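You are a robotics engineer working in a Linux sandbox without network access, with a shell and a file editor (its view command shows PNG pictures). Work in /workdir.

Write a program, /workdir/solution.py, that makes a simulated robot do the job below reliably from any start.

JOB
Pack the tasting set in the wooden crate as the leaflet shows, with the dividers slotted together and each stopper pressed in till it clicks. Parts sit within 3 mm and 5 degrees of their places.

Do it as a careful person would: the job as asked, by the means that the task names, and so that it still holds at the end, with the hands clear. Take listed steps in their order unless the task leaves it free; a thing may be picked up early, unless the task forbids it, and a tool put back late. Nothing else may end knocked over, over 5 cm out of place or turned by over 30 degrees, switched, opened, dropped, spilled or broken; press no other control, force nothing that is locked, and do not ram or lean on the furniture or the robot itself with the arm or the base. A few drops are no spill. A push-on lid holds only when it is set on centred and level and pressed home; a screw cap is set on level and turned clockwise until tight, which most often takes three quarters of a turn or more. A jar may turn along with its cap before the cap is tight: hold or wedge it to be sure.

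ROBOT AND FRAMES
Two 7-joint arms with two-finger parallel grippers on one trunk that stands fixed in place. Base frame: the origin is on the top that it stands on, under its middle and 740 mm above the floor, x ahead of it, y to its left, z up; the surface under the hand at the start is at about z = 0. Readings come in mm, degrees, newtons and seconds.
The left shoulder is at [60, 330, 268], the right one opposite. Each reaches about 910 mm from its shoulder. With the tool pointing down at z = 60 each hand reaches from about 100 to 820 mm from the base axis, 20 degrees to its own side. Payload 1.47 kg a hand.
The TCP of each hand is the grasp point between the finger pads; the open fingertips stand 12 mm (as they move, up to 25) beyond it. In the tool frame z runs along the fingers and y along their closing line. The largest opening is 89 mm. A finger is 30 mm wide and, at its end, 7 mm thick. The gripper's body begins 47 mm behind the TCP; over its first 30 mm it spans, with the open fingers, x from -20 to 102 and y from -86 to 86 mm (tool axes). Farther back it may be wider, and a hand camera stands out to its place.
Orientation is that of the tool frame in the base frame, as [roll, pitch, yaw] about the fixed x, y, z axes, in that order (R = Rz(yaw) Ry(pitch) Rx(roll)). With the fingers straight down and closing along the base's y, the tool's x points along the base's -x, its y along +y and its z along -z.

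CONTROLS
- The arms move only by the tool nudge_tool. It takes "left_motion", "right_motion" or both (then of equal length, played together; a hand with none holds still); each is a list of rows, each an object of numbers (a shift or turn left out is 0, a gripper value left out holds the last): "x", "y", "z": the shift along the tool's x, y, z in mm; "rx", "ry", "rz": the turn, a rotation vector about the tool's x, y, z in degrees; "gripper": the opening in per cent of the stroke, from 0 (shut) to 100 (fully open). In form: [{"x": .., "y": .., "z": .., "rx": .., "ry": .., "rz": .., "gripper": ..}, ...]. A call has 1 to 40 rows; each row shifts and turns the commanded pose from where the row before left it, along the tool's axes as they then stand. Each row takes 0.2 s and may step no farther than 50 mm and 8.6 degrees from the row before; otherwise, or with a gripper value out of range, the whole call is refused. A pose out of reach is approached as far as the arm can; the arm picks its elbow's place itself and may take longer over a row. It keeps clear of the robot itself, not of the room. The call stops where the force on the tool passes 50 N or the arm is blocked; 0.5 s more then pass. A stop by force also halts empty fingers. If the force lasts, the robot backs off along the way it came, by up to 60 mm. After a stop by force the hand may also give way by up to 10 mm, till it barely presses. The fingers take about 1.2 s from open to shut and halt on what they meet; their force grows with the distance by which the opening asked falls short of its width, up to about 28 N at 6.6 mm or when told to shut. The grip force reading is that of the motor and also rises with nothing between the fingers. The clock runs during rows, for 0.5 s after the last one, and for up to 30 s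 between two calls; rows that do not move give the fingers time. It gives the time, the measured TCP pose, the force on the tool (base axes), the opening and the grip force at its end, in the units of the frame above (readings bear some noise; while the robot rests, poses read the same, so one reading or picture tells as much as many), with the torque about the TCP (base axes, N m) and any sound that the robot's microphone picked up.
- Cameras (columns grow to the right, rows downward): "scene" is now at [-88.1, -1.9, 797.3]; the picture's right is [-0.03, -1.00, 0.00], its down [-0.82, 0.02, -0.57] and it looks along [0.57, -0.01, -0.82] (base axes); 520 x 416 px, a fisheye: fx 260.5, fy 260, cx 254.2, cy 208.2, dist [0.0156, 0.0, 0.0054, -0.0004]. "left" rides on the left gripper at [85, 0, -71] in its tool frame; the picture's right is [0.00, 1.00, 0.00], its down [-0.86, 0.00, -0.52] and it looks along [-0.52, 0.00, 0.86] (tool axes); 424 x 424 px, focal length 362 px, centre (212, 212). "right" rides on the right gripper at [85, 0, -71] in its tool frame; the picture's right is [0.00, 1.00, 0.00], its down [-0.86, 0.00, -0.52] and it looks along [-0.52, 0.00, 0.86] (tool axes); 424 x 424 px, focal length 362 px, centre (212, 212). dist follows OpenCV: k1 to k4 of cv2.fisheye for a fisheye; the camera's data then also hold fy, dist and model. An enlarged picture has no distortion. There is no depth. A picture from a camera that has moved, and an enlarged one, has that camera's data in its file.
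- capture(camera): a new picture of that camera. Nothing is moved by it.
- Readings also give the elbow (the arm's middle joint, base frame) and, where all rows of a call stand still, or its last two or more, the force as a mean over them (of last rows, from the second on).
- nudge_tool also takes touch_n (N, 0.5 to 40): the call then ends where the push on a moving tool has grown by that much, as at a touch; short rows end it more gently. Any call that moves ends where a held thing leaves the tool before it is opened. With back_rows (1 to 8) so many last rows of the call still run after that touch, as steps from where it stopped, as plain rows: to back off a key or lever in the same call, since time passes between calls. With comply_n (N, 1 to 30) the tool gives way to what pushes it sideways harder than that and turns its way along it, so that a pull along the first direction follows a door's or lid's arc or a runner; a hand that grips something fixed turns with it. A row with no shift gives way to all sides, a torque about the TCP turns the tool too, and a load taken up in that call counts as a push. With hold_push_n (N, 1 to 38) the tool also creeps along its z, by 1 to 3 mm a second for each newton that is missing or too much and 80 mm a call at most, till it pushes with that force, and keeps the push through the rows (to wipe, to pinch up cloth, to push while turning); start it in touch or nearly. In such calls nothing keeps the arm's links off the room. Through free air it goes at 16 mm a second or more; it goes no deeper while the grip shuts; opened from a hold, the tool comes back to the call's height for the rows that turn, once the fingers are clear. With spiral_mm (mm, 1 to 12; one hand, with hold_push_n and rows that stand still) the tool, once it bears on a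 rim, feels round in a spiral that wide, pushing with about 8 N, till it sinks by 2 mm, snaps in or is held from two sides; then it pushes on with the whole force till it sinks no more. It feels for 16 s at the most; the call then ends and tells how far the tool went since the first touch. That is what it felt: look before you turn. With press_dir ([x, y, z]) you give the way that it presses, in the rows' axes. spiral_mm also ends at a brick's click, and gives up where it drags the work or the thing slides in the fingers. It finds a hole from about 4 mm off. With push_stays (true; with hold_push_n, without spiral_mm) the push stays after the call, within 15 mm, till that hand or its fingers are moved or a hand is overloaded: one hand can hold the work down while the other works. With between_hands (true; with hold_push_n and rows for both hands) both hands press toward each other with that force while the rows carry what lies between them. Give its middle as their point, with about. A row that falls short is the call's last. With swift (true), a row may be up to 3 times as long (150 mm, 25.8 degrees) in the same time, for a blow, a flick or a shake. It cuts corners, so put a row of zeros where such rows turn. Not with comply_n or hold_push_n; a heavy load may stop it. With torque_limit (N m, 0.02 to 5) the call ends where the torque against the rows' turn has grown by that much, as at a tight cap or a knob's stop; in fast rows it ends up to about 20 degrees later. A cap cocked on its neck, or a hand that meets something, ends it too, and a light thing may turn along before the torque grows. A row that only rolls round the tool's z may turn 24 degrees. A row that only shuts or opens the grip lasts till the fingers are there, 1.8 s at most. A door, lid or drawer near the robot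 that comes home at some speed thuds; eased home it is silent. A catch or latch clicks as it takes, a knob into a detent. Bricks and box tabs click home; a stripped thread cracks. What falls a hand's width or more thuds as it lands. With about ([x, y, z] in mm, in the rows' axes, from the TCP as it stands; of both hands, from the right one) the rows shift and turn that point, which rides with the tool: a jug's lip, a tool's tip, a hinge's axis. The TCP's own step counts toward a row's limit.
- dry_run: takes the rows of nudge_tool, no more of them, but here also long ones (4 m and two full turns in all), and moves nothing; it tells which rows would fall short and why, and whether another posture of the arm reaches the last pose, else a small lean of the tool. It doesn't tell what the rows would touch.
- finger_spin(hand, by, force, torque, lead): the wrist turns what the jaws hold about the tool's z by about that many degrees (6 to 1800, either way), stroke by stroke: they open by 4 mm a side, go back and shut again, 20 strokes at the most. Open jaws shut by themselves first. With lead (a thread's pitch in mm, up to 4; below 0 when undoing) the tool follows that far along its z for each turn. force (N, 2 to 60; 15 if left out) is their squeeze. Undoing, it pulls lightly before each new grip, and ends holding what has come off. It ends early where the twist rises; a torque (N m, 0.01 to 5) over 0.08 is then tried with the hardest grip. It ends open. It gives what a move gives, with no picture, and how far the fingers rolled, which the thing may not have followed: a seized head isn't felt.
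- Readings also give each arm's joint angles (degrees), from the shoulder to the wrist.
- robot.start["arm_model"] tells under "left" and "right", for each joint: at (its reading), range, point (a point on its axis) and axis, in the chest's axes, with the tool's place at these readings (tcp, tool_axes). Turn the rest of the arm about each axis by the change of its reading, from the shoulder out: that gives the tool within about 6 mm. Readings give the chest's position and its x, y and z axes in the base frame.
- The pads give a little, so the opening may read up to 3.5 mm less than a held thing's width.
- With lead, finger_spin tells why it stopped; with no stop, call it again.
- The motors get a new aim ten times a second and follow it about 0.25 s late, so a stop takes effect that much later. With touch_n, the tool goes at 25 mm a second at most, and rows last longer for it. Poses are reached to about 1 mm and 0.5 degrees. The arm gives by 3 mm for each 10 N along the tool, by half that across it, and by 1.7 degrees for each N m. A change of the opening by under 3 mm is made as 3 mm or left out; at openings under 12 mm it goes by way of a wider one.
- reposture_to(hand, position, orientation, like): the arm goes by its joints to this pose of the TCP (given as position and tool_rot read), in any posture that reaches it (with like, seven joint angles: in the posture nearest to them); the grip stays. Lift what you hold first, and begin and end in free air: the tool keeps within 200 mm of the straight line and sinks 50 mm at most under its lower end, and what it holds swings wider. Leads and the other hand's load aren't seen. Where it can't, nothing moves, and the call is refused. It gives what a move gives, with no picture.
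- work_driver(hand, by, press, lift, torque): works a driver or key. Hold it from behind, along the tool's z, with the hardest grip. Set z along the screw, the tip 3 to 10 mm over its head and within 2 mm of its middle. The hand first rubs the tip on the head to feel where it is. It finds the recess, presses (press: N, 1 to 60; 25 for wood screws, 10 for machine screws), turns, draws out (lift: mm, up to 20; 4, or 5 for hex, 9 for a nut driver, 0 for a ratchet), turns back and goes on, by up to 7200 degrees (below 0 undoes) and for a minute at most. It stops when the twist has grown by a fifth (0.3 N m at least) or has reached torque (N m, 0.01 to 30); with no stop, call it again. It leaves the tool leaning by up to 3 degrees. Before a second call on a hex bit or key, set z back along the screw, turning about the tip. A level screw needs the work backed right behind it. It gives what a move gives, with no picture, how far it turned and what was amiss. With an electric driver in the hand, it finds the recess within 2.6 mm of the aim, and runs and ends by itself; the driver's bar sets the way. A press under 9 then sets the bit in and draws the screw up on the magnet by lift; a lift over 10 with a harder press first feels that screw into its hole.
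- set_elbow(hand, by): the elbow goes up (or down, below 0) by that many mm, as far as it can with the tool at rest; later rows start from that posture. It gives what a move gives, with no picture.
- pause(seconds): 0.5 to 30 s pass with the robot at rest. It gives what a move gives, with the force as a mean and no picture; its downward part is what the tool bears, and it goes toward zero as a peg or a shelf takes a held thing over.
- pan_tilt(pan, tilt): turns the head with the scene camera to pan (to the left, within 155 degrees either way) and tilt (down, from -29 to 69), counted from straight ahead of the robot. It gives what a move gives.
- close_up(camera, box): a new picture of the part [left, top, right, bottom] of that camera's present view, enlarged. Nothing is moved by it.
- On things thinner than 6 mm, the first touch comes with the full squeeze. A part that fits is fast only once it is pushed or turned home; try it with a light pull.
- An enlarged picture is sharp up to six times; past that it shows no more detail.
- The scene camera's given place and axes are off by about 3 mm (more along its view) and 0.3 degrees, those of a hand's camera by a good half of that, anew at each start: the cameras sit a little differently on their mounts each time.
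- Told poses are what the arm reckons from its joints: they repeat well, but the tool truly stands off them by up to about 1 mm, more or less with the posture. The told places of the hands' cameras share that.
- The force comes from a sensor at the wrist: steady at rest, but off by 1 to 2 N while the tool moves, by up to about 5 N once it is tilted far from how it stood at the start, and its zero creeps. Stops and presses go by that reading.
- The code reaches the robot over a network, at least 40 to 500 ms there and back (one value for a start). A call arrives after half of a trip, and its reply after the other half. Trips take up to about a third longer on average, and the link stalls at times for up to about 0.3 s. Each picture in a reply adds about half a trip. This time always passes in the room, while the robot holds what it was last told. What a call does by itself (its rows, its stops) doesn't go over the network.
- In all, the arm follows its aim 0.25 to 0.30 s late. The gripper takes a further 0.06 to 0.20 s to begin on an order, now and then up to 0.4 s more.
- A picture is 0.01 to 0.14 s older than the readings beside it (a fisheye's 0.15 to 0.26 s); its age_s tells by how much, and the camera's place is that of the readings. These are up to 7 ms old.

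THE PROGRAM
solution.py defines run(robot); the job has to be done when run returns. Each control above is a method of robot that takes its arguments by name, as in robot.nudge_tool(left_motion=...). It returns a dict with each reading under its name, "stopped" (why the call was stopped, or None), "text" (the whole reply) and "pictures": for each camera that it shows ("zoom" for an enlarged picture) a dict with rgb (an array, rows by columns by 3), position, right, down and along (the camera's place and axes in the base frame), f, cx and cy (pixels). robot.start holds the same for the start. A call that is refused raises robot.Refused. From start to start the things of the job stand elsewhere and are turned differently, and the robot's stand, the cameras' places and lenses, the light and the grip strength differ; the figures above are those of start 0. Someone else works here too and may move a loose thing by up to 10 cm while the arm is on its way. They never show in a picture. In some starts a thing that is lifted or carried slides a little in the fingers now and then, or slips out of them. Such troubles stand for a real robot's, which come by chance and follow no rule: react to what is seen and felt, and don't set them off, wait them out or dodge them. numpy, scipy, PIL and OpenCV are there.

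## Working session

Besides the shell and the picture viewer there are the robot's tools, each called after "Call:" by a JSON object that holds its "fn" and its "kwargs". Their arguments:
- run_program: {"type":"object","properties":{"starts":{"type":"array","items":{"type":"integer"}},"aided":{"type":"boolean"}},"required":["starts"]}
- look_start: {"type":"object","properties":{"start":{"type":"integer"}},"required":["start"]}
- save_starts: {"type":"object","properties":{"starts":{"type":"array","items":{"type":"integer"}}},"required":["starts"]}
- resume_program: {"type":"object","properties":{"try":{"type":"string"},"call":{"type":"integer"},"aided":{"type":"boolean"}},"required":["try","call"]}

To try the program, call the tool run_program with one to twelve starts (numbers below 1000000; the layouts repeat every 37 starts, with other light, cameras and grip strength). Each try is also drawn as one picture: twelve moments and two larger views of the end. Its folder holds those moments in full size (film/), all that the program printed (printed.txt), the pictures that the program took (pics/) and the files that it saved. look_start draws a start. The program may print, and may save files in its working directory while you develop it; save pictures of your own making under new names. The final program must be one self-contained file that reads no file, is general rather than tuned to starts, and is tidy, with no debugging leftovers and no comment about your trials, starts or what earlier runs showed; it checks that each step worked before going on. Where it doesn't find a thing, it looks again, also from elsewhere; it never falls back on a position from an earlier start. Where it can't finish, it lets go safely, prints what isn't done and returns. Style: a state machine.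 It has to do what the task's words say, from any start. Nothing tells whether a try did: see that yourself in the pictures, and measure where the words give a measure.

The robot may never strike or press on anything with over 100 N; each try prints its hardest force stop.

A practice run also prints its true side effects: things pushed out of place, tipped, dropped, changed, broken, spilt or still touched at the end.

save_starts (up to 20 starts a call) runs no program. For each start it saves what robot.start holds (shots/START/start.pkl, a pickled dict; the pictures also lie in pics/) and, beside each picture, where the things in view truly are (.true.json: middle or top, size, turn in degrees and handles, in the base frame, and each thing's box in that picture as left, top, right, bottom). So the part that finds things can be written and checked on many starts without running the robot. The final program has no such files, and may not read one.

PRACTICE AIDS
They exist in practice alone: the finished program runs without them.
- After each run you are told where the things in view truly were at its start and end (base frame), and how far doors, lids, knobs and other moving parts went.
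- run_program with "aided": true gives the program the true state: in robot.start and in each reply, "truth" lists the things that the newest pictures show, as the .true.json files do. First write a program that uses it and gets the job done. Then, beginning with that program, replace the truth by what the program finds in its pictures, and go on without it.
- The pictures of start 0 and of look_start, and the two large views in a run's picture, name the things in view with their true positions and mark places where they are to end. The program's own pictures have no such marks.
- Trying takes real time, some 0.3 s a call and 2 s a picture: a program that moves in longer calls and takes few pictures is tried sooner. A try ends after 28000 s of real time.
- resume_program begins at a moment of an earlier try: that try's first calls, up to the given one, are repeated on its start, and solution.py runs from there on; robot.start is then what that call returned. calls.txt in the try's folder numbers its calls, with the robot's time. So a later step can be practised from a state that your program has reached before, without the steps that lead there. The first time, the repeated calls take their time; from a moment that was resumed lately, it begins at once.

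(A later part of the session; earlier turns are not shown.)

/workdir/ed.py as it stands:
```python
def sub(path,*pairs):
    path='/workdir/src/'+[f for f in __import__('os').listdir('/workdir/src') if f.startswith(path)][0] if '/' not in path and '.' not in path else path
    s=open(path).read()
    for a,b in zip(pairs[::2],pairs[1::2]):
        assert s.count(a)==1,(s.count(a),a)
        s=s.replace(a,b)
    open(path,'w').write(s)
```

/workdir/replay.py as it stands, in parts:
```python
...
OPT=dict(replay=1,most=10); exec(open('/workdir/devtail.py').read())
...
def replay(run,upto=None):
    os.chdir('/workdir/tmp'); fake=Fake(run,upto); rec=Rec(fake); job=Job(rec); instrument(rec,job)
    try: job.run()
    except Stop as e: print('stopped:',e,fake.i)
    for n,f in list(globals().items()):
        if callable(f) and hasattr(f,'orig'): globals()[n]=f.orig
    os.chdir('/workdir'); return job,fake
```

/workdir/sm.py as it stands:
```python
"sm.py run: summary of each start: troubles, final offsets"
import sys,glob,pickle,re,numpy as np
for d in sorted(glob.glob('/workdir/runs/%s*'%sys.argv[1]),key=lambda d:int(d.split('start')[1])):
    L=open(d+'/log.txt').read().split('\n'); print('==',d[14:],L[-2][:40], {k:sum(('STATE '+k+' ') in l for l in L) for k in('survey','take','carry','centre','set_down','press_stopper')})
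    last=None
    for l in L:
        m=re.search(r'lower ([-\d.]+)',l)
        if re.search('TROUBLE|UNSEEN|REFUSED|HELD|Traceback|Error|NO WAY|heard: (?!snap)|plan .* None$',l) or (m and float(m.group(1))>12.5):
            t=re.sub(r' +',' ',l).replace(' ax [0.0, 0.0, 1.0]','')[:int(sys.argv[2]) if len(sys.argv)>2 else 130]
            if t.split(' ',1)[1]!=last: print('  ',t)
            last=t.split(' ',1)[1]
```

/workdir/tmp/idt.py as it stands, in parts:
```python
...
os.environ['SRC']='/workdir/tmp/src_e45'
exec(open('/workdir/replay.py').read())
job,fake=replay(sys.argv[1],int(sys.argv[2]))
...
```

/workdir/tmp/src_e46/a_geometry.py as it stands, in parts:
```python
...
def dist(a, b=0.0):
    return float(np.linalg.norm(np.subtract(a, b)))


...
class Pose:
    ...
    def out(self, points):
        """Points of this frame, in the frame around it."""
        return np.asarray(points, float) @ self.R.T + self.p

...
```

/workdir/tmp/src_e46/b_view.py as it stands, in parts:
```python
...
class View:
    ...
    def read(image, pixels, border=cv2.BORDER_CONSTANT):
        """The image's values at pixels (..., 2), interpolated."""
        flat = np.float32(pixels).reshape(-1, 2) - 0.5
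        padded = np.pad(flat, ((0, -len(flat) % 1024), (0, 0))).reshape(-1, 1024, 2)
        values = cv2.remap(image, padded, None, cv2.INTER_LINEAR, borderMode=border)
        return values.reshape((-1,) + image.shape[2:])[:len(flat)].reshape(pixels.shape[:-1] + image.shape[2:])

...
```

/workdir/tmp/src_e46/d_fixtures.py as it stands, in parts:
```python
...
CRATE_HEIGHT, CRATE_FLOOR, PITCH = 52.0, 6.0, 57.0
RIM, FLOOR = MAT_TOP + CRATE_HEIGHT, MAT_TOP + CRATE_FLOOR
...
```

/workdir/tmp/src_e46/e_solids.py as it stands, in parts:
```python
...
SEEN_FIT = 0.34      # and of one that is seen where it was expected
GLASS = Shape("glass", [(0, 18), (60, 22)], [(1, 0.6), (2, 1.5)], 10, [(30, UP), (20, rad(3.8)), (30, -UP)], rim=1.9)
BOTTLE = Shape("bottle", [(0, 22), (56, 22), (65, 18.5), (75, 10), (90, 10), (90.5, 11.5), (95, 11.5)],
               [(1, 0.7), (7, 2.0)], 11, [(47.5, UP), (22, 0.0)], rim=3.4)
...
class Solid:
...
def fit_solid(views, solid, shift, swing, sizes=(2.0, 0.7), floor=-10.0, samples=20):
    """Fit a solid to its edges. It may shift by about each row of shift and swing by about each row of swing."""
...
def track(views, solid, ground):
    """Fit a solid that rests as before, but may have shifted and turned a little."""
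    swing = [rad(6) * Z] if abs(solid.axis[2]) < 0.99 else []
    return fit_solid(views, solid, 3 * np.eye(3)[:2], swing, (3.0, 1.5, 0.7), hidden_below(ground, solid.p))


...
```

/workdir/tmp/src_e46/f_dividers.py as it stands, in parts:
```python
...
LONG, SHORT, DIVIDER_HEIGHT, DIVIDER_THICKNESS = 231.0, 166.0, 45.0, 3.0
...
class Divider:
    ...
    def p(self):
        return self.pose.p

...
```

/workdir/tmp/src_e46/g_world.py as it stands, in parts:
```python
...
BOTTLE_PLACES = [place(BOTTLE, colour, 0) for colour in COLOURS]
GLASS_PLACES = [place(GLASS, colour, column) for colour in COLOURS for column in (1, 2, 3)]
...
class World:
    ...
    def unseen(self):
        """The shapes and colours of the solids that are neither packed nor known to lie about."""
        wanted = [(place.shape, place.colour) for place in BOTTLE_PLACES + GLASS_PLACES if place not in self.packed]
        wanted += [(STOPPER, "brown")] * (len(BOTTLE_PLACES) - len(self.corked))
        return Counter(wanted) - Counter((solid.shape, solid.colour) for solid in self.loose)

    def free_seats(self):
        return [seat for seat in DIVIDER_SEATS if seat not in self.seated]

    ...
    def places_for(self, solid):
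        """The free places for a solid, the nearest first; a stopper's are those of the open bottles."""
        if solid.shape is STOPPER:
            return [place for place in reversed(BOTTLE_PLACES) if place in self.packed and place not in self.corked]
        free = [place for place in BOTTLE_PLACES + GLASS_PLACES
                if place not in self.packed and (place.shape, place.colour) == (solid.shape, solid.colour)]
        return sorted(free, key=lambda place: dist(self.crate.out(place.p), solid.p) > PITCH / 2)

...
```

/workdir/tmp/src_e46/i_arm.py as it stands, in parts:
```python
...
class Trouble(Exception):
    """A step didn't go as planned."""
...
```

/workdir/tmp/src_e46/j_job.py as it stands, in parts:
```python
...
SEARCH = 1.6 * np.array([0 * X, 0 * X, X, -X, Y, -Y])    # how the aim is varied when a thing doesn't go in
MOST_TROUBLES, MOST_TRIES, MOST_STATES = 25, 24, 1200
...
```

```bash
cd /workdir && cat > tmp/c264.py <<'EOF'
import os,sys,time
os.environ['SRC']='/workdir/tmp/src_e46'
exec(open('/workdir/replay.py').read())
OPT['sdrop']=1; OPT['most']=14
job,fake=replay('049_start264',796)
w=job.world
pickle.dump(None,open('/tmp/x','wb'))
print(dict(w.unseen()),len(job.views))
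for views in (job.views[:8],job.views):
  for cell in BOTTLE_PLACES+GLASS_PLACES:
    if cell in w.packed: continue
    for shape,colour in [(GLASS,'orange'),(GLASS,'blue'),(BOTTLE,'orange')]:
        t=time.process_time()
        guess=Solid(shape,colour,w.crate.out(np.append(cell.p[:2],CRATE_FLOOR+shape.half)),Z)
        seen,value=fit_solid(views,guess,5*np.eye(3)[:2],[],(1.5,0.8,0.7),RIM,samples=250)
        print(len(views),cell,cell.p[:2],shape.name,colour,seen.p,(seen.p-guess.p)[:2],'q%.2f'%value,'%.1fs'%(time.process_time()-t), 'track %.2f'%track(views,seen,w.ground)[1])
EOF
time python3 tmp/c264.py 2>&1 | tail -50
```

```text
stopped: end 796
{(<__main__.Shape object at 0x7f3409c8fb60>, 'orange'): 1} 13
8 orange glass [-28.5 -57. ] glass orange [315.  161.4  45. ] [9.3 3.3] q0.23 0.1s track 0.23
8 orange glass [-28.5 -57. ] glass blue [313.5 162.8  45. ] [7.8 4.7] q0.23 0.1s track 0.23
8 orange glass [-28.5 -57. ] bottle orange [297.4 173.6  62.5] [-8.3 15.5] q0.29 0.1s track 0.29
8 orange glass [ 28.5 -57. ] glass orange [316.3  91.7  45. ] [10.5 -9.4] q0.23 0.2s track 0.23
8 orange glass [ 28.5 -57. ] glass blue [316.2  90.5  45. ] [ 10.4 -10.6] q0.23 0.2s track 0.23
8 orange glass [ 28.5 -57. ] bottle orange [313.1  90.2  62.5] [  7.3 -10.9] q0.20 0.2s track 0.21
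8 orange glass [ 85.5 -57. ] glass orange [302.8  50.6  45. ] [-3.1  6.5] q0.19 0.3s track 0.19
8 orange glass [ 85.5 -57. ] glass blue [306.1  50.9  45. ] [0.2 6.8] q0.19 0.3s track 0.19
8 orange glass [ 85.5 -57. ] bottle orange [297.3  35.9  62.5] [-8.6 -8.2] q0.19 0.3s track 0.20
8 green glass [28.5  0. ] glass orange [357.6  96.6  45. ] [-5.3 -4.6] q0.40 0.2s track 0.40
8 green glass [28.5  0. ] glass blue [356.2  94.8  45. ] [-6.6 -6.4] q0.40 0.3s track 0.40
8 green glass [28.5  0. ] bottle orange [352.4 101.1  62.5] [-10.4  -0.1] q0.29 0.3s track 0.29
8 green glass [85.5  0. ] glass orange [357.6  53.1  45. ] [-5.4  8.9] q0.19 0.3s track 0.19
8 green glass [85.5  0. ] glass blue [356.6  54.7  45. ] [-6.3 10.5] q0.19 0.3s track 0.19
8 green glass [85.5  0. ] bottle orange [367.4  47.7  62.5] [4.4 3.5] q0.16 0.3s track 0.16
8 blue glass [-28.5  57. ] glass orange [414.4 164.7  45. ] [-5.3  6.3] q0.26 0.1s track 0.26
8 blue glass [-28.5  57. ] glass blue [415.4 159.9  45. ] [-4.3  1.6] q0.25 0.1s track 0.25
8 blue glass [-28.5  57. ] bottle orange [418.2 165.6  62.5] [-1.5  7.2] q0.34 0.1s track 0.34
8 blue glass [28.5 57. ] glass orange [426.6  89.3  45. ] [  6.8 -12. ] q0.25 0.2s track 0.25
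8 blue glass [28.5 57. ] glass blue [426.4  89.3  45. ] [  6.6 -12. ] q0.25 0.2s track 0.26
8 blue glass [28.5 57. ] bottle orange [417.4  96.6  62.5] [-2.4 -4.7] q0.26 0.2s track 0.26
8 blue glass [85.5 57. ] glass orange [425.7  37.6  45. ] [ 5.8 -6.8] q0.25 0.2s track 0.25
8 blue glass [85.5 57. ] glass blue [425.8  37.6  45. ] [ 5.9 -6.8] q0.25 0.2s track 0.25
8 blue glass [85.5 57. ] bottle orange [419.7  47.8  62.5] [-0.3  3.5] q0.26 0.2s track 0.26
13 orange glass [-28.5 -57. ] glass orange [314.8 165.2  45. ] [9.1 7.1] q0.22 0.2s track 0.22
13 orange glass [-28.5 -57. ] glass blue [313.4 165.1  45. ] [7.7 7. ] q0.21 0.2s track 0.22
13 orange glass [-28.5 -57. ] bottle orange [316.3 165.8  62.5] [10.6  7.7] q0.18 0.2s track 0.19
13 orange glass [ 28.5 -57. ] glass orange [316.4  92.6  45. ] [10.6 -8.5] q0.22 0.3s track 0.22
13 orange glass [ 28.5 -57. ] glass blue [316.2  91.7  45. ] [10.3 -9.4] q0.22 0.3s track 0.22
13 orange glass [ 28.5 -57. ] bottle orange [312.5  98.5  62.5] [ 6.7 -2.6] q0.19 0.3s track 0.19
13 orange glass [ 85.5 -57. ] glass orange [302.3  45.3  45. ] [-3.6  1.3] q0.17 0.4s track 0.17
13 orange glass [ 85.5 -57. ] glass blue [302.5  50.6  45. ] [-3.4  6.5] q0.18 0.4s track 0.18
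13 orange glass [ 85.5 -57. ] bottle orange [297.8  47.4  62.5] [-8.2  3.3] q0.19 0.4s track 0.19
13 green glass [28.5  0. ] glass orange [358.6  94.1  45. ] [-4.3 -7.1] q0.40 0.4s track 0.40
13 green glass [28.5  0. ] glass blue [357.6  94.   45. ] [-5.2 -7.2] q0.39 0.3s track 0.39
13 green glass [28.5  0. ] bottle orange [370.9  99.8  62.5] [ 8.1 -1.4] q0.22 0.4s track 0.22
13 green glass [85.5  0. ] glass orange [366.5  53.   45. ] [3.5 8.8] q0.19 0.4s track 0.19
13 green glass [85.5  0. ] glass blue [366.2  52.   45. ] [3.3 7.7] q0.18 0.4s track 0.18
13 green glass [85.5  0. ] bottle orange [366.2  54.   62.5] [3.2 9.8] q0.19 0.4s track 0.18
13 blue glass [-28.5  57. ] glass orange [420.4 160.6  45. ] [0.7 2.3] q0.18 0.2s track 0.22
13 blue glass [-28.5  57. ] glass blue [420.4 160.6  45. ] [0.7 2.3] q0.17 0.2s track 0.21
13 blue glass [-28.5  57. ] bottle orange [419.  164.   62.5] [-0.7  5.7] q0.23 0.3s track 0.26
13 blue glass [28.5 57. ] glass orange [424.7 104.   45. ] [4.8 2.6] q0.20 0.3s track 0.20
13 blue glass [28.5 57. ] glass blue [424.7 103.9  45. ] [4.9 2.6] q0.19 0.3s track 0.19
13 blue glass [28.5 57. ] bottle orange [419.5 100.5  62.5] [-0.3 -0.8] q0.23 0.3s track 0.23
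13 blue glass [85.5 57. ] glass orange [424.5  37.6  45. ] [ 4.6 -6.8] q0.21 0.3s track 0.21
13 blue glass [85.5 57. ] glass blue [424.6  37.   45. ] [ 4.6 -7.3] q0.21 0.3s track 0.21
13 blue glass [85.5 57. ] bottle orange [420.4  47.6  62.5] [0.5 3.3] q0.22 0.3s track 0.22
real	1m21.799s
user	1m20.071s
sys	0m2.076s
```

```bash
cd /workdir && cat > tmp/e47.py <<'EOF'
from ed import sub
sub('j','''    def check_free(self, view, point, but=None):''','''    def search_cells(self, views, colour):
        """Look for a missing glass in the free cells, where its colour may not show against the wood."""
        world = self.world
        guesses = [Solid(GLASS, colour, world.crate.out(np.append(place.p[:2], CRATE_FLOOR + GLASS.half)), Z)
                   for place in BOTTLE_PLACES + GLASS_PLACES if place not in world.packed]
        fits = [fit_solid(views, guess, 5 * np.eye(3)[:2], [], (1.5, 0.8, 0.7), RIM, samples=250) for guess in guesses
                if all(dist(guess.p[:2], other.p[:2]) > PITCH / 2 for other in world.loose)]
        seen, value = max(fits, key=lambda fit: fit[1], default=(None, 0.0))
        if value > SEEN_FIT:
            world.loose.append(seen)

    def check_free(self, view, point, but=None):''',
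'''        for solid in list(world.loose):
            for place in world.places_for(solid):''','''        for shape, colour in world.unseen():
            if shape is GLASS and not world.free_seats():
                self.search_cells(views, colour)
        for solid in list(world.loose):
            for place in world.places_for(solid):''',
'''        if height > DIVIDER_HEIGHT + 10:
            raise Trouble(f"something is in the way of the {self.grasp.thing}")
        self.tries["seat", self.place] += 1
        if self.tries["seat", self.place] % len(SEARCH) == 0:
            self.tries["take", self.place, getattr(self.grasp.thing, "shape", None)] += MOST_TRIES // 4
            raise Trouble(f"the {self.grasp.thing} doesn't go in")
        return False
''','''        blocked = height > DIVIDER_HEIGHT + 10
        self.tries["seat", self.place] += not blocked
        if blocked or self.tries["seat", self.place] % len(SEARCH) == 0:
            self.tries["take", self.place, getattr(self.grasp.thing, "shape", None)] += MOST_TRIES // 4
            raise Trouble(f"the {self.grasp.thing} " + ("meets something in its way" if blocked else "doesn't go in"))
        return False
''')
EOF
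PYTHONPATH=. python3 tmp/e47.py; python3 sm.py 049_start263 200 | tail -30;  python3 sm.py 049_start265 200 | tail -30; python3 sm.py 049_start262 200 | tail -30; grep -n "in the way" runs/04[0-9]*/log.txt | cut -c1-150 | grep -v 264
```

```text
== 049_start263 1803/2907   REPOSTURE right {'survey': 5, 'take': 35, 'carry': 67, 'centre': 2, 'set_down': 7, 'press_stopper': 3}
   611/1172 HELD orange bottle [ 578. -323. 89.6] ax [-0.72, -0.7, 0.02] changed 0.3 err [ 3. 1. -1.4] tilt 90 gap 43.2
   617/1183 HELD orange bottle [ 560.2 -430.2 118.1] ax [-0.0, 0.0, 1.0] changed 0.3 err [ 0.2 -1.2 -3.9] tilt 1 gap 43.2
   648/1244 TROUBLE carry dropped
   718/1368 HELD orange bottle [ 405.3 -103.5 152.5] ax [-0.96, -0.06, 0.29] changed 0.6 err [ 0.3 -0.5 3.5] tilt 60 gap 44.2
   724/1376 HELD orange bottle [ 604.6 -519.3 118.2] ax [0.0, -0.0, 1.0] changed 0.6 err [-0.4 -4.3 0.2] tilt 14 gap 44.2
   740/1398 TROUBLE take the orange bottle isn't seen where it was
   906/1627 TROUBLE seat_stopper the stopper doesn't go in
   1122/1913 TROUBLE carry dropped
   1211/2064 NO WAY [ 260.1 -214.7 150.2]
   1302/2210 TROUBLE carry dropped
   1526/2530 REFUSED reposture_to it found no way there; nothing moved
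   1550/2562 NO WAY [400.4 -21.9 175.9]
   1556/2569 REFUSED reposture_to it found no way there; nothing moved
   1580/2601 NO WAY [ 452.1 -117.5 189.9]
   1585/2606 REFUSED reposture_to it found no way there; nothing moved
   1608/2637 NO WAY [284.1 -87.2 164.6]
   1612/2642 REFUSED reposture_to it found no way there; nothing moved
   1624/2656 NO WAY [ 388.7 -118.7 166.2]
   1628/2660 REFUSED reposture_to it found no way there; nothing moved
   1650/2691 NO WAY [373.9 -92.9 168.7]
   1655/2696 REFUSED reposture_to it found no way there; nothing moved
   1670/2715 NO WAY [ 451.5 -126.8 195.4]
   1674/2719 REFUSED reposture_to it found no way there; nothing moved
   1699/2753 NO WAY [356.5 -52.8 195.6]
   1705/2759 REFUSED reposture_to it found no way there; nothing moved
   1718/2775 NO WAY [450.8 27.9 180.3]
== 049_start265 1982/3030   REPOSTURE right {'survey': 9, 'take': 40, 'carry': 78, 'centre': 4, 'set_down': 11, 'press_stopper': 3}
   152/304 lower 41.7 xy [-0.1 0.1] F [-0.4, -0.4, -0.2]
   193/361 lower 43.7 xy [ 0.6 -0.1] F [-1.1, 0.2, -1.0]
   242/435 lower 41.2 xy [-0.7 0. ] F [-3.2, -0.2, 0.7]
   290/503 lower 40.2 xy [-0.6 -0.8] F [-1.3, 0.1, -0.9]
   337/577 lower 41.6 xy [ 0. -0.2] F [-1.1, -0.2, -0.3]
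   528/884 TROUBLE carry dropped
   583/972 HELD orange bottle [262.4 32.4 150.1] ax [-0.05, -0.86, 0.51] changed 0.2 err [0.4 2.4 2.1] tilt 57 gap 43.2
   590/979 HELD orange bottle [ 215.3 -219.6 127. ] ax [-0.0, 0.0, 1.0] changed 0.2 err [ 0.3 3.4 -1. ] tilt 3 gap 43.2
   603/995 TROUBLE take the orange bottle isn't seen where it was
   820/1281 ['heard: thud']
   820/1281 TROUBLE carry stopped in row 7 (right hand): the held thing left the tool; the commanded pose is now the measured one
   876/1379 plan stopper [73. 18.7 12. ] ax [0.0, 0.0, -1.0] None
   984/1575 UNSEEN orange bottle 1 views q0.00
   1065/1678 HELD orange glass [396.3 -43.2 107.8] ax [-0.06, 0.04, 1.0] changed 0.4 err [ 2.3 -1.2 -1.2] tilt 0 gap 41.5
   1073/1690 TROUBLE carry dropped
   1314/2035 lower 23.4 xy [-1.2 -0.2] F [-1.2, -0.2, 0.1]
   1324/2046 lower 23.4 xy [-0.6 -0.3] F [-1.0, 0.2, -0.5]
   1335/2057 lower 22.0 xy [-0.7 -0.1] F [-0.4, 0.1, -0.6]
   1344/2066 lower 22.4 xy [ 0. -0.4] F [-0.7, 0.5, -0.8]
   1357/2079 lower 21.5 xy [0.4 0.5] F [-1.3, 0.5, 0.3]
   1366/2089 lower 22.0 xy [ 0.2 -0.5] F [-1.4, 0.7, 0.5]
   1370/2093 TROUBLE seat_solid the blue glass doesn't go in
   1389/2115 TROUBLE take the blue glass isn't seen where it was
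   1620/2471 TROUBLE carry dropped
   1661/2538 UNSEEN blue glass 8 views q0.18
   1661/2538 UNSEEN blue glass 8 views q0.22
   1788/2744 HELD orange glass [260.2 45.4 116.5] changed 0.3 err [ 0.2 -0.6 -3.5] tilt 0 gap 41.5
   1920/2936 HELD blue glass [ 515.1 -205. 100.7] ax [-0.0, 0.0, 1.0] changed 0.2 err [-0.9 -1. -3.3] tilt 2 gap 41.2
   984/1567 HELD orange glass [308.5 59.6 115.4] ax [-0.01, -0.0, 1.0] changed 22.8 err [10.5 3.6 -9.6] tilt 14 gap 43.2
   1064/1665 TROUBLE carry dropped
   1119/1760 plan blue glass [339.7 97.7 95. ] ax [-0.3, -0.43, -0.85] None
   1228/1952 NO WAY [ 155.8 -207.6 100. ]
   1240/1977 plan blue glass [339.7 97.7 95. ] ax [-0.3, -0.43, -0.85] None
   1256/2016 TROUBLE take the arm falls short
   1300/2091 plan blue glass [339.1 97.6 95. ] ax [-0.3, -0.43, -0.85] None
   1305/2117 NO WAY [ 156.1 -207.8 100.1]
   1314/2137 plan blue glass [339.1 97.6 95. ] ax [-0.3, -0.43, -0.85] None
   1514/2468 TROUBLE carry dropped
   1555/2529 plan blue glass [340.4 97.6 95. ] ax [-0.3, -0.43, -0.85] None
   1565/2554 TROUBLE take the fingers met something on their way to the green glass
   1609/2623 plan blue glass [340. 97.6 95. ] ax [-0.3, -0.43, -0.85] None
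   1624/2655 HELD green glass [509.2 -72.7 94.5] ax [1.0, 0.04, 0.05] changed 0.6 err [ 3.2 -0.7 -3.5] tilt 89 gap 41.9
   1630/2665 HELD green glass [ 334.9 -205.5 99.8] ax [-0.71, -0.7, 0.07] changed 0.6 err [-2.1 -1.5 -3.2] tilt 88 gap 41.9
   1651/2702 plan blue glass [340. 97.6 95. ] ax [-0.3, -0.43, -0.85] None
   1668/2734 HELD green glass [ 425.2 -249.8 99.6] ax [0.01, -1.0, 0.07] changed 0.3 err [0.2 4.2 0.6] tilt 83 gap 41.2
   1688/2766 plan blue glass [340. 97.6 95. ] ax [-0.3, -0.43, -0.85] None
   1701/2791 HELD green glass [ 425.1 -251.2 98.4] ax [-0.01, -1.0, -0.02] changed 0.5 err [0.1 3.8 3.4] tilt 81 gap 43.6
   1706/2800 HELD green glass [ 335. -205.1 110.1] changed 0.5 err [-2. 1.9 -3.9] tilt 10 gap 43.6
   1712/2811 plan blue glass [340. 97.6 95. ] ax [-0.3, -0.43, -0.85] None
   1743/2855 TROUBLE choose nothing of this step can be reached
   1784/2924 plan blue glass [340.2 97.8 95. ] ax [-0.3, -0.43, -0.85] None
   1784/2924 TROUBLE choose nothing of this step can be reached
   1826/2996 plan blue glass [339.8 97.8 95. ] ax [-0.3, -0.44, -0.85] None
   1826/2996 TROUBLE choose nothing of this step can be reached
   1889/3101 UNSEEN green bottle 3 views q0.42
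   1889/3101 plan orange bottle [309.5 115.6 62.5] None
   1889/3101 plan orange glass [309.4 58.6 45. ] None
   1967/3213 UNSEEN green bottle 3 views q0.39
```

```bash
cd /workdir && awk -F/ '($1+0>=820 && $1+0<=960)' runs/049_start263/log.txt | cut -c1-200 | head -70; echo; awk -F/ '($1+0>=1500 && $1+0<=1610)' runs/049_start263/log.txt | cut -c1-220 | head -60; echo;  awk -F/ '($1+0>=1270 && $1+0<=1330)' runs/049_start265/log.txt | cut -c1-220 | head -40
```

```text
820/1524   fit track stopper [ 216.  -104.4   21. ] ax [0.0, 0.0, 1.0] moved [-0.5 -1.   0. ] 0deg q0.65 
824/1533   gap 24.3
828/1536 STATE carry cpu 97
828/1536 STATE carry cpu 97
836/1543   crate sight_crate [366.7 -19.6] -90.0 q0.68 [array([365., -20.])]
836/1543   crate sight_crate [366.3 -19.8] -90.0 q0.66 [array([365., -20.])]
836/1543   offset blue bottle [-0.5 -0.5] q0.71 err [ 0.6 -0.2 -0.5] tilt 0
836/1543 STATE seat_stopper cpu 98
839/1551   lower 11.1 xy [0.8 0.6] F [-0.1, -0.1, 1.1]
841/1554 STATE carry cpu 98
841/1554 STATE carry cpu 98
848/1557   crate sight_crate [366.5 -19.7] -90.0 q0.68 [array([365., -20.])]
848/1557   crate sight_crate [366.4 -19.7] -90.1 q0.65 [array([365., -20.])]
848/1557   offset blue bottle [-0.5 -0.5] q0.71 err [ 0.7 -0.2 -0.5] tilt 0
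848/1557 STATE seat_stopper cpu 98
852/1566   lower 10.9 xy [0.5 0.2] F [0.0, 0.1, 1.1]
855/1570 STATE carry cpu 98
855/1570 STATE carry cpu 98
862/1573   crate sight_crate [366.5 -19.7] -90.0 q0.68 [array([365., -20.])]
862/1573   crate sight_crate [366.5 -19.9] -90.1 q0.65 [array([365., -20.])]
862/1573   offset blue bottle [-0.4 -0.5] q0.71 err [ 0.7 -0.3 -0.5] tilt 0
862/1573 STATE seat_stopper cpu 99
865/1580   lower 11.1 xy [0.3 0.7] F [-0.4, 0.8, 1.0]
869/1586 STATE carry cpu 99
869/1586 STATE carry cpu 99
876/1588   crate sight_crate [366.6 -19.7] -89.9 q0.68 [array([365., -20.])]
876/1588   crate sight_crate [366.5 -20. ] -90.1 q0.67 [array([365., -20.])]
876/1588   offset blue bottle [-0.4 -0.5] q0.71 err [ 0.7 -0.5 -0.5] tilt 0
876/1588 STATE seat_stopper cpu 100
879/1596   lower 10.3 xy [0.  0.8] F [-0.3, 0.7, 1.0]
881/1599 STATE carry cpu 100
881/1599 STATE carry cpu 100
888/1602   crate sight_crate [366.8 -19.5] -89.9 q0.68 [array([365., -20.])]
888/1602   crate sight_crate [366.7 -19.6] -90.0 q0.66 [array([365., -20.])]
888/1602   offset blue bottle [-0.4 -0.6] q0.71 err [ 0.8 -0.1 -0.5] tilt 0
888/1602 STATE seat_stopper cpu 100
892/1611   lower 11.0 xy [0.4 1.2] F [-0.3, 0.2, 0.7]
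894/1614 STATE carry cpu 100
894/1614 STATE carry cpu 100
901/1616   crate sight_crate [366.7 -19.5] -90.0 q0.68 [array([365., -20.])]
901/1616   crate sight_crate [366.7 -19.7] -90.0 q0.65 [array([365., -20.])]
901/1616   offset blue bottle [-0.4 -0.6] q0.71 err [ 0.8 -0.2 -0.5] tilt 0
901/1616 STATE seat_stopper cpu 101
904/1624   lower 11.1 xy [ 0.3 -0.1] F [-0.3, 0.5, 0.7]
906/1627 TROUBLE seat_stopper the stopper doesn't go in
906/1627 STATE recover cpu 101
910/1634 STATE set_down cpu 101
913/1640   lower 0.0 xy [0.4 0.2] F [-0.4, 0.4, 1.4]
917/1646 STATE choose cpu 101
917/1646   plan stopper [ 195.3 -158.5   12. ] ax [0.0, 0.0, 1.0] right b-15 w24 c2/8/4 lean 15/15 way [0. 0. 1.] to stopper [422.8  65.8 120. ] ax [0.0, 0.0, 1.0]
917/1646 STATE take cpu 101
924/1652   fit track stopper [ 193.8 -159.1   12. ] ax [0.0, 0.0, 1.0] moved [-1.6 -0.6  0. ] 0deg q0.60 
927/1659   gap 23.7
931/1662 STATE carry cpu 102
931/1662 STATE carry cpu 102
939/1671   crate sight_crate [366.5 -19.7] -90.0 q0.68 [array([365., -20.])]
939/1671   offset blue bottle [-0.4 -0.3] q0.66 err [ 0.4 -0.3 -0.5] tilt 0
939/1671 STATE seat_stopper cpu 102
943/1681   lower -0.3 xy [-0. -0.] F [-0.2, 0.1, 1.6]
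946/1686 STATE choose cpu 102
946/1686 STATE press_stopper cpu 102
951/1689   crate sight_crate [366.7 -19.5] -89.9 q0.68 [array([365., -20.])]
951/1689   offset blue bottle [ 0.1 -1.5] q0.54 err [-0.7 -0.9 -0.5] tilt 0
952/1692   gap 0.0
958/1702   lower 1.3 xy [-0.2  0.2] F [0.0, 0.2, 1.4]
959/1703   shift [ 0.  -0.1 -2.5] [421.4  65.6 147.2] F [-0.6 -0.3  4.4]
960/1704   shift [-0.2 -0.3 -2.5] [421.6  65.6 147.1] F [-0.8 -0.9  8.7]

1505/2494   offset blue glass [1.  1.1] q0.68 err [ 1.1 -0.3  0. ] tilt 0
1505/2494 STATE choose cpu 141
1505/2494   plan blue glass [ 208.6 -332.3   39. ] ax [0.0, 0.0, 1.0] right b0 w44 c0/3/13 lean 0/0 way [0. 0. 1.] to blue glass [ 423.9 -105.3   46. ] ax [0.0, 0.0, 1.0]
1505/2494 STATE take cpu 143
1510/2508   REPOSTURE right
1515/2513   fit track blue glass [ 206.8 -333.3   39. ] ax [0.0, 0.0, 1.0] moved [-1.8 -1.   0. ] 0deg q0.60 err [-1.2 -0.3  0. ] tilt 0
1519/2521   gap 42.9
1522/2524 STATE carry cpu 144
1526/2530 REFUSED reposture_to it found no way there; nothing moved
1530/2534 REFUSED reposture_to it found no way there; nothing moved
1534/2540 REFUSED reposture_to it found no way there; nothing moved
1540/2547 REFUSED reposture_to it found no way there; nothing moved
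1546/2558 REFUSED reposture_to it found no way there; nothing moved
1550/2562 REFUSED reposture_to it found no way there; nothing moved
1550/2562   NO WAY [400.4 -21.9 175.9]
1556/2569 REFUSED reposture_to it found no way there; nothing moved
1560/2573 REFUSED reposture_to it found no way there; nothing moved
1566/2581 REFUSED reposture_to it found no way there; nothing moved
1570/2586 REFUSED reposture_to it found no way there; nothing moved
1576/2597 REFUSED reposture_to it found no way there; nothing moved
1580/2601 REFUSED reposture_to it found no way there; nothing moved
1580/2601   NO WAY [ 452.1 -117.5  189.9]
1585/2606 REFUSED reposture_to it found no way there; nothing moved
1589/2610 REFUSED reposture_to it found no way there; nothing moved
1594/2617 REFUSED reposture_to it found no way there; nothing moved
1598/2622 REFUSED reposture_to it found no way there; nothing moved
1604/2633 REFUSED reposture_to it found no way there; nothing moved
1608/2637 REFUSED reposture_to it found no way there; nothing moved
1608/2637   NO WAY [284.1 -87.2 164.6]

1279/1982   crate survey [317.4 129.6] -90.5 q0.55 [array([317., 131.])]
1279/1982 STATE take_stock cpu 132
1279/1982   identify 8 views; unseen [] 
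1293/2007   identify 11 views; unseen [] 
1293/2007 STATE choose cpu 134
1293/2007   plan blue glass [294.4  37.6  45. ] ax [0.0, 0.0, 1.0] right b0 w44 c0/9/10 lean 0/0 way [0. 0. 1.] to blue glass [374.2 100.5  46. ] ax [0.0, 0.0, 1.0]
1293/2007 STATE take cpu 135
1298/2013   fit track blue glass [294.8  38.2  45. ] ax [0.0, 0.0, 1.0] moved [0.4 0.6 0. ] 0deg q0.39 err [-16.2   0.2 -23. ] tilt 47
1300/2019   gap 41.5
1303/2021 STATE carry cpu 135
1303/2021 STATE carry cpu 135
1311/2030   crate sight_crate [318.7 129.8] -90.5 q0.63 [array([317., 131.])]
1311/2030 STATE seat_solid cpu 135
1314/2035   lower 23.4 xy [-1.2 -0.2] F [-1.2, -0.2, 0.1]
1317/2039 STATE carry cpu 135
1317/2039 STATE carry cpu 135
1323/2042   crate sight_crate [318.8 130. ] -90.5 q0.63 [array([317., 131.])]
1323/2042 STATE seat_solid cpu 136
1324/2046   lower 23.4 xy [-0.6 -0.3] F [-1.0, 0.2, -0.5]
1328/2050 STATE carry cpu 136
1328/2050 STATE carry cpu 136
```

```bash
cd /workdir && awk -F/ '($1+0>=1610 && $1+0<=1803)' runs/049_start263/log.txt | grep -v "crate\|STATE" | cut -c1-220 | head -60; echo; awk -F/ '($1+0>=795 && $1+0<=825)' runs/049_start263/log.txt | cut -c1-220; cat src/i_arm.py; cat src/c_robot.py | sed -n 1,120p
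```

```text
1612/2642 REFUSED reposture_to it found no way there; nothing moved
1616/2646 REFUSED reposture_to it found no way there; nothing moved
1620/2652 REFUSED reposture_to it found no way there; nothing moved
1624/2656 REFUSED reposture_to it found no way there; nothing moved
1624/2656   NO WAY [ 388.7 -118.7  166.2]
1628/2660 REFUSED reposture_to it found no way there; nothing moved
1632/2665 REFUSED reposture_to it found no way there; nothing moved
1636/2671 REFUSED reposture_to it found no way there; nothing moved
1640/2676 REFUSED reposture_to it found no way there; nothing moved
1646/2687 REFUSED reposture_to it found no way there; nothing moved
1650/2691 REFUSED reposture_to it found no way there; nothing moved
1650/2691   NO WAY [373.9 -92.9 168.7]
1655/2696 REFUSED reposture_to it found no way there; nothing moved
1659/2701 REFUSED reposture_to it found no way there; nothing moved
1664/2708 REFUSED reposture_to it found no way there; nothing moved
1670/2715 REFUSED reposture_to it found no way there; nothing moved
1670/2715   NO WAY [ 451.5 -126.8  195.4]
1674/2719 REFUSED reposture_to it found no way there; nothing moved
1678/2723 REFUSED reposture_to it found no way there; nothing moved
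1682/2729 REFUSED reposture_to it found no way there; nothing moved
1688/2736 REFUSED reposture_to it found no way there; nothing moved
1694/2747 REFUSED reposture_to it found no way there; nothing moved
1699/2753 REFUSED reposture_to it found no way there; nothing moved
1699/2753   NO WAY [356.5 -52.8 195.6]
1705/2759 REFUSED reposture_to it found no way there; nothing moved
1709/2764 REFUSED reposture_to it found no way there; nothing moved
1714/2770 REFUSED reposture_to it found no way there; nothing moved
1718/2775 REFUSED reposture_to it found no way there; nothing moved
1718/2775   NO WAY [450.8  27.9 180.3]
1731/2795   lower 0.6 xy [ 0.9 -0.3] F [1.1, 1.0, 1.4]
1737/2800   offset blue glass [0.8 1. ] q0.67 err [ 0.4 -1.5 -0. ] tilt 0
1742/2811   REPOSTURE right
1757/2837   offset green bottle [-0.4  0.3] q0.62 err [ 1.2 -0.4 -0.5] tilt 0
1757/2837   offset blue bottle [-0.5 -0. ] q0.56 err [ 0.9 -0.4 -0.5] tilt 0
1757/2837   offset orange bottle [-0.8  0.5] q0.53 err [ 1.5  0.1 -0.5] tilt 0
1757/2837   offset green glass [1.4 0.4] q0.52 err [ 1.3 -0.2  0. ] tilt 0
1757/2837   offset orange glass [0.3 0.1] q0.43 err [ 2. -1.  0.] tilt 0
1757/2837   offset green glass [-0.3  0.5] q0.54 err [ 0.3 -0.5  0. ] tilt 0
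1757/2837   offset blue glass [0.3 1.2] q0.52 err [ 1.  -0.2  0. ] tilt 0
1757/2837   offset green glass [ 0.  -0.3] q0.55 err [ 0.4  0.2 -0. ] tilt 0
1757/2837   offset orange glass [0.2 1.5] q0.42 err [  3.2 -57.9   0. ] tilt 0
1757/2837   offset orange glass [ 0.6 -0.1] q0.46 err [   1.6 -115.3    0. ] tilt 0
1757/2837   offset blue glass [1.5 1.4] q0.54 err [ 1.2 -0.4  0. ] tilt 0
1757/2837   offset blue glass [1.6 0.1] q0.54 err [ 0.7 -0.5 -0. ] tilt 0
1757/2837   plan blue glass [423.8 -47.9  45. ] ax [0.0, 0.0, 1.0] right b0 w44 c0/9/9 lean 0/0 way [0. 0. 1.] to blue glass [423.8 -47.9  45. ] ax [0.0, 0.0, 1.0]
1764/2845   offset blue glass [1.7 2. ] q0.71 err [ 1.5 -0.4  0. ] tilt 0
1768/2854   gap 43.2
1779/2866   offset blue glass [0.2 0.1] q0.69 err [ 1.6 -1.   0. ] tilt 0
1797/2891   offset green bottle [-1.1  0. ] q0.49 err [ 1.   0.5 -0.5] tilt 0
1797/2891   offset blue bottle [-0.6 -0.3] q0.57 err [ 0.7  0.  -0.5] tilt 0
1797/2891   offset orange bottle [-1.5  0.6] q0.62 err [ 1.6  1.  -0.5] tilt 0
1797/2891   offset green glass [1.  0.2] q0.54 err [1.1 0.4 0. ] tilt 0
1797/2891   offset orange glass [-0.3 -1.1] q0.43 err [ 0.8 -0.2  0. ] tilt 0
1797/2891   offset green glass [-0.7  0.7] q0.53 err [0.6 0.1 0. ] tilt 0
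1797/2891   offset blue glass [0.1 1.3] q0.54 err [1.2 0.3 0. ] tilt 0
1797/2891   offset green glass [-0.2 -0.2] q0.54 err [ 0.6  0.7 -0. ] tilt 0
1797/2891   offset orange glass [-0.7  0.8] q0.43 err [  2.7 -56.8   0. ] tilt 0
1797/2891   offset orange glass [ 1.  -0.3] q0.47 err [   1.6 -115.5    0. ] tilt 0
1797/2891   offset blue glass [-0.4 -0.6] q0.54 err [ 1.3 -0.3  0. ] tilt 0
1797/2891   offset blue glass [1.2 0.5] q0.54 err [ 1.4  0.2 -0. ] tilt 0

795/1492 STATE carry cpu 96
795/1492 STATE carry cpu 96
802/1502   crate sight_crate [366.3 -19.6] -89.9 q0.69 [array([365., -20.])]
802/1502 STATE seat_solid cpu 96
807/1512   lower -0.0 xy [0.1 0.2] F [-0.3, 0.2, 0.9]
813/1518   crate sight_crate [366.5 -19.4] -89.8 q0.69 [array([365., -20.])]
813/1518   offset orange bottle [-1.1  0.6] q0.46 err [ 1.3  0.5 -0.5] tilt 0
813/1518 STATE choose cpu 97
813/1518   plan stopper [ 216.5 -103.5   21. ] ax [0.0, 0.0, 1.0] right b0 w24 c1/9/0 lean 0/0 way [0. 0. 1.] to stopper [422.6  65.3 120. ] ax [0.0, 0.0, 1.0]
813/1518 STATE take cpu 97
820/1524   fit track stopper [ 216.  -104.4   21. ] ax [0.0, 0.0, 1.0] moved [-0.5 -1.   0. ] 0deg q0.65 
824/1533   gap 24.3


# ---------------------------------------------------------------- arms and cameras

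class Trouble(Exception):
    """A step didn't go as planned."""


GIVE = 1.2      # N for each mm that the tool is sent into something firm


def as_step(change):
    return dict(zip(("x", "y", "z", "rx", "ry", "rz"), map(float, [*change.p, *np.degrees(rotvec(change.R))])))


def snapped(start, pose):
    """The arm goes by whole steps of 1 mm and half a degree: the nearest to a pose that they lead to."""
    def whole(change, step):
        return np.where(np.abs(change) > 0.65 * step, np.round(change / step) * step, 0.0)
    return Pose(start.p + whole(pose.p - start.p, 1.0), turn(whole(rotvec(pose.R @ start.R.T), rad(0.5))) @ start.R)


def steps_along(start, poses, mm, degrees=8.0):
    """Rows that lead through the poses, with a rest at each sharp corner."""
    rows, direction = [], None
    for pose in poses:
        shift = pose.p - start.p
        if dist(shift) > 5:
            if direction is not None and unit(shift) @ direction < 0.7:
                rows += [{}, {}]
            direction = unit(shift)
        count = math.ceil(max(dist(shift) / mm, start.angle_to(pose) / rad(degrees)) - 1e-6)
        way = [start.towards(pose, part) for part in np.linspace(0, 1, count + 1)]
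        rows += [as_step(a.inverse() @ b) for a, b in zip(way, way[1:])]
        start = pose
    return rows


class Arms:
    def __init__(self, robot):
        self.robot, self.readings = robot, robot.start

    def tool(self, hand):
        return Pose(np.array(self.readings[f"{hand}_position"], float),
                    Rotation.from_euler("xyz", self.readings[f"{hand}_tool_rot"], degrees=True).as_matrix())

    def joints(self, hand):
        return np.radians(self.readings[f"{hand}_joint angles"])

    def gap(self, hand):
        return self.readings[f"{hand}_finger_gap"]

    def force(self, hand):
        return np.array(self.readings[f"{hand}_wrist_force"], float)

    def play(self, hand, rows, touch=None):
        """Run rows; tells whether a touch ended them."""
        for first in range(0, len(rows), 40):
            self.readings = self.robot.nudge_tool(**{f"{hand}_motion": rows[first:first + 40]},
                                                  **({"touch_n": touch} if touch else {}))
            stop = self.readings["stopped"]
            if stop and touch and "as much as was asked" in stop:
                return True
            if stop:
                raise Trouble(stop)
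        return False

    def hindrance(self, hand, poses):
        """What would keep the arm from going through the poses, if anything."""
        last = len(poses) - 1
        picks = np.unique(np.r_[0, 1, np.linspace(0, last, 36).astype(int), last - 1].clip(0, last))
        rows = steps_along(self.tool(hand), [poses[i] for i in picks], 4000, 170)
        rows = [row for row in rows if row]
        text = self.robot.dry_run(**{f"{hand}_motion": rows})["text"] if rows else ""
        return "" if "every row is in reach" in text else text

    def move(self, hand, poses, mm=45.0, touch=None, gap=None):
        start = self.tool(hand)
        rows = steps_along(start, [*poses[:-1], snapped(start, poses[-1])], mm) + [{}]
        if gap is not None:
            rows[0] = dict(rows[0], gripper=100 * gap / STROKE)
        return self.play(hand, rows, touch)

    def reach(self, hand, pose, touch=None):
        """Make up what the tool is short of a pose, and come to rest."""
        for _ in range(2):
            tool = self.tool(hand)
            if not steps_along(tool, [snapped(tool, pose)], 25.0):
                return False
            if self.move(hand, [pose], 25.0, touch):
                return True
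        if dist(self.tool(hand).p, pose.p) > 3:
            raise Trouble("the arm falls short")
        return False

    def shift(self, hand, shifts):
        """Shift the tool's aim, which lies beyond the tool while that bears on something."""
        R = self.tool(hand).R
        self.play(hand, [as_step(Pose(shift @ R, np.eye(3))) for shift in shifts] + [{}])

    def grip(self, hand, gap):
        self.play(hand, [{"gripper": 100 * gap / STROKE}, {}, {}])

    def rest(self):
        self.readings = self.robot.pause(seconds=0.5)

    def raise_elbow(self, hand, q):
        """Bring the elbow back up, if it has sagged from where it is in that posture."""
        sag = forward(hand, q)[2][3, 2] - self.readings[f"{hand}_elbow"][2]
        if sag > 15:
            self.readings = self.robot.set_elbow(hand=hand, by=float(sag))

    def reposture(self, hand, q):
        """Go to a posture by the joints; tells whether the robot found a way."""
        p, R = forward(hand, q)[:2]
        angles = Rotation.from_matrix(R).as_euler("xyz", degrees=True)
        try:
            self.readings = self.robot.reposture_to(hand=hand, position=p.tolist(), orientation=angles.tolist(),
                                                    like=np.degrees(q).tolist())
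        except self.robot.Refused:
            return False
        if self.readings["stopped"]:
            raise Trouble(self.readings["stopped"])
        return flip_of(self.joints(hand)) == flip_of(q)


@dataclass
class Shot:
    """A picture, and how the arms stood."""
    camera: str
    picture: dict
    joints: dict
    tools: dict
    gaps: dict


class Eyes:
    def __init__(self, robot, arms):
        self.robot, self.arms = robot, arms
        self.plain = dict(robot.start["pictures"])       # each camera's last picture that was not enlarged
        self.casts = {camera: np.zeros(2) for camera in self.plain}
        self.mounts = {hand: arms.tool(hand).inverse() @ View(self.plain[hand]).pose for hand in SIDE}
        self.head = None
        self.correction = None                           # of the scene camera's pose, as the head now stands

    def turn_head(self, pan, tilt):
        if self.head != (pan, tilt):
            self.head, self.correction = (pan, tilt), None
            self.arms.readings = self.robot.pan_tilt(pan=pan, tilt=tilt)
            self.arms.rest()
            self.shoot("scene")

    def shoot(self, camera, at=None, half=0.0):
        """Take a picture; with a point, an enlarged one that reaches about that far around it."""
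        if at is None:
            picture = self.plain[camera] = self.robot.capture(camera=camera)["pictures"][camera]
        else:
            plain = View(self.plain[camera])
            if camera in SIDE:
                plain.pose = self.arms.tool(camera) @ self.mounts[camera]
            size = np.array(plain.free.shape[::-1], float)
            reach = min(half * plain.f / dist(at, plain.pose.p), size.min() / 2)
            centre = plain.project(at).clip(reach, size - reach)
            box = [*map(float, centre - reach), *map(float, centre + reach)]
            picture = self.robot.close_up(camera=camera, box=box)["pictures"]["zoom"]
        readers = self.arms.joints, self.arms.tool, self.arms.gap
        return Shot(camera, picture, *({hand: read(hand) for hand in SIDE} for read in readers))

    def develop(self, shot):
        view = View(shot.picture, self.casts[shot.camera])
        if shot.camera in SIDE:
            view.pose = shot.tools[shot.camera] @ self.mounts[shot.camera]
        elif self.correction:
            view.pose = self.correction @ view.pose
        hide_robot(view, shot.joints, shot.tools, shot.gaps, shot.camera)
        return view

    def look(self, camera, at=None, half=0.0):
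        return self.develop(self.shoot(camera, at, half))

    def calibrate(self, shots):
        """Learn a camera's colour cast and, for a hand with open fingers, its true place; gives the views."""
        camera = shots[0].camera
        self.casts[camera] = np.median([colour_cast(shot.picture["rgb"]) for shot in shots], axis=0)
        if camera in SIDE:
            views = [View(shot.picture, self.casts[camera]) for shot in shots]
            for view in views:
                view.pose = self.mounts[camera]
            self.mounts[camera] = self.mounts[camera].shifted(calibrate_mount(views)[0])
        return [self.develop(shot) for shot in shots]

# ---------------------------------------------------------------- the robot's own shape

SIDE, OTHER = {"left": -1, "right": 1}, {"left": "right", "right": "left"}
JOINT_LOW = np.radians([-175, -116, -175, -3, -175, -95, -175])
JOINT_HIGH = np.radians([175, 118, 175, 181, 175, 178, 175])
STROKE = 88.8
CAMERA_AT = np.array([85.3, 0.0, -70.6])     # in the tool frame
CAMERA_DIP = rad(58.84)                      # below level, with the tool pointing down
FINGERS_DOWN = np.diag([-1.0, 1.0, -1.0])


def tool_down(yaw, lean=0.0):
    return about_z(yaw) @ turn(lean * Y) @ FINGERS_DOWN


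def shoulder(hand):
    return np.array([60.0, -330.0 * SIDE[hand], 268.0])


def forward(hand, q):
    """TCP, tool axes, joint places and joint axes for joint angles (..., 7)."""
    links = [shoulder(hand), (0, 0, 0), (0, 0, 293), (52.5, 0, 0), (-77.5, 0, 342.5), (0, 0, 0), (-76, 0, 97)]
    R = np.broadcast_to(np.eye(3), q.shape[:-1] + (3, 3))
    p, places, axes = 0.0, [], []
    for i, link in enumerate(links):
        axis = Y if i % 2 else SIDE[hand] * Z
        p = p + R @ np.array(link, float)
        places.append(p)
        axes.append(R @ axis)
        R = R @ turn(q[..., i, None] * axis)
    return p + 149.8 * R[..., 2], R * [-1, -1, 1], np.stack(places, -2), np.stack(axes, -2)


def joint_margin(q):
    return np.minimum(q - JOINT_LOW, JOINT_HIGH - q).min(-1)


def follow(hand, q, p, R, steps=8):
    """The joints that a straight move to (p, R) ends in, kept off their limits, and how far it falls short."""
    p0, R0, _, _ = forward(hand, q)
    swing = rotvec(R @ R0.swapaxes(-1, -2))
    for part in [*np.linspace(0, 1, steps + 1)[1:], 1, 1, 1]:
        tcp, tool, places, axes = forward(hand, q)
        error = np.concatenate([p0 + part * (p - p0) - tcp,
                                300 * rotvec(turn(part * swing) @ R0 @ tool.swapaxes(-1, -2))], -1)
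        J = np.concatenate([np.cross(axes, tcp[..., None, :] - places), 300 * axes], -1)
        solver = J @ np.linalg.inv(J.swapaxes(-1, -2) @ J + 60 * np.eye(6))
        relief = np.clip(q, JOINT_LOW + rad(18), JOINT_HIGH - rad(18)) - q
        step = relief + (solver @ (error - (relief[..., None, :] @ J)[..., 0, :])[..., None])[..., 0]
        step *= np.minimum(1, 0.5 / np.abs(step).max(-1, keepdims=True).clip(1e-9))
        q = np.clip(q + step, JOINT_LOW + rad(2), JOINT_HIGH - rad(2))
    return q, np.linalg.norm(error, axis=-1)


def posture(hand, p, R, flip=0):
    """An elbow-up posture for tool poses, and how far it falls short. With the wrist flipped, it reaches nearer in."""
    reach = p - 200 * R[..., 2] - shoulder(hand)
    azimuth = np.arctan2(reach[..., 1], reach[..., 0])
    yaw = np.arctan2(-R[..., 1, 0] - R[..., 0, 1], R[..., 1, 1] - R[..., 0, 0])
    seed = [80 * flip, -25, -80 * flip, 140, 150 * flip, -45, 15 * flip] if flip else [0, -25, 0, 125, 0, 80, 180]
    q = np.broadcast_to(np.radians(seed), azimuth.shape + (7,)).copy()
    q[..., 0] += SIDE[hand] * azimuth
    q[..., 6] = wrap(q[..., 6] + SIDE[hand] * (azimuth - yaw)).clip(-rad(165), rad(165))
    return follow(hand, q, p, R, 10)


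def flip_of(q):
    """Which way round the wrist is flipped: 1 or -1, or 0 if it isn't."""
    return np.sign(q[..., 4]) * ((np.abs(q[..., 4]) > rad(125)) & (q[..., 5] < 0))


def written_like(q, other):
    """Of the shoulder angles that give a posture, those from which another posture is nearest by way of the front."""
    forms = [np.r_[wrap(q[0] + q[2]) - roll, lift, roll, q[3:]]
             for lift, roll in ((q[1], q[2]), (-q[1], wrap(q[2] + math.pi)))]
    return min(forms, key=lambda angles: np.abs(angles - other).sum())


def tip_reach(gap):
    """How far the fingertips stand beyond the TCP."""
    return math.sqrt(55 ** 2 - (35.5 - (STROKE - gap) / 2) ** 2) - 30.3


def box_points(xs, ys, zs, spacing):
    """Points on the faces of a box."""
    ticks = [np.linspace(a, b, max(2, math.ceil(abs(b - a) / spacing) + 1)) for a, b in (xs, ys, zs)]
    grid = np.stack(np.meshgrid(*ticks, indexing="ij"), -1)
    face = np.ones(grid.shape[:3], bool)
    face[1:-1, 1:-1, 1:-1] = False
    return grid[face]


def balls(points, radius=0.0):
    return np.column_stack([points, np.broadcast_to(radius, len(points))])


def finger_parts(gap):
    """The convex parts of one finger, each as balls (x, y, z, radius) in the tool frame."""
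    y, tip = gap / 2, tip_reach(gap)
    elbow = [np.interp(gap, [0, 44, STROKE], v) for v in ([46, 64, 79], [-45, -53, -70])]
    link = [(x, *yz) for yz in np.linspace((y + 11, tip - 46), elbow, 7) for x in (-4, 4)]
    return [balls(box_points((-15.5, 15.5), (y, y + 7), (tip - 43, tip), 8)),
            balls(box_points((-9, 9), (y + 7, y + 13.5), (tip - 43, tip - 10), 9)),
            balls(link, 7.5)]


def finger_balls(gap):
    finger = np.vstack(finger_parts(gap))
    return np.vstack([finger, finger * [1, -1, 1, 1]])


def hand_balls(gap):
    body = [(x * w, y, z, 10) for z, w in ((-57, 13), (-80, 17), (-105, 21), (-135, 24))
            for x in (-1, 1) for y in (-41, -20, 0, 20, 41)]
    back = [(-41, y, z, 11) for y in (-9, 9) for z in (-93, -112)]
    camera = [(96, 0, -84, 20), (75, 0, -101, 8), (55, 0, -114, 8)]
    wrist = [(0, 0, z, 44) for z in (-170, -205, -245)] + [(0, y, -172, 13) for y in (-48, 48)]
    return np.vstack([finger_balls(gap), body, back, camera, wrist])
```

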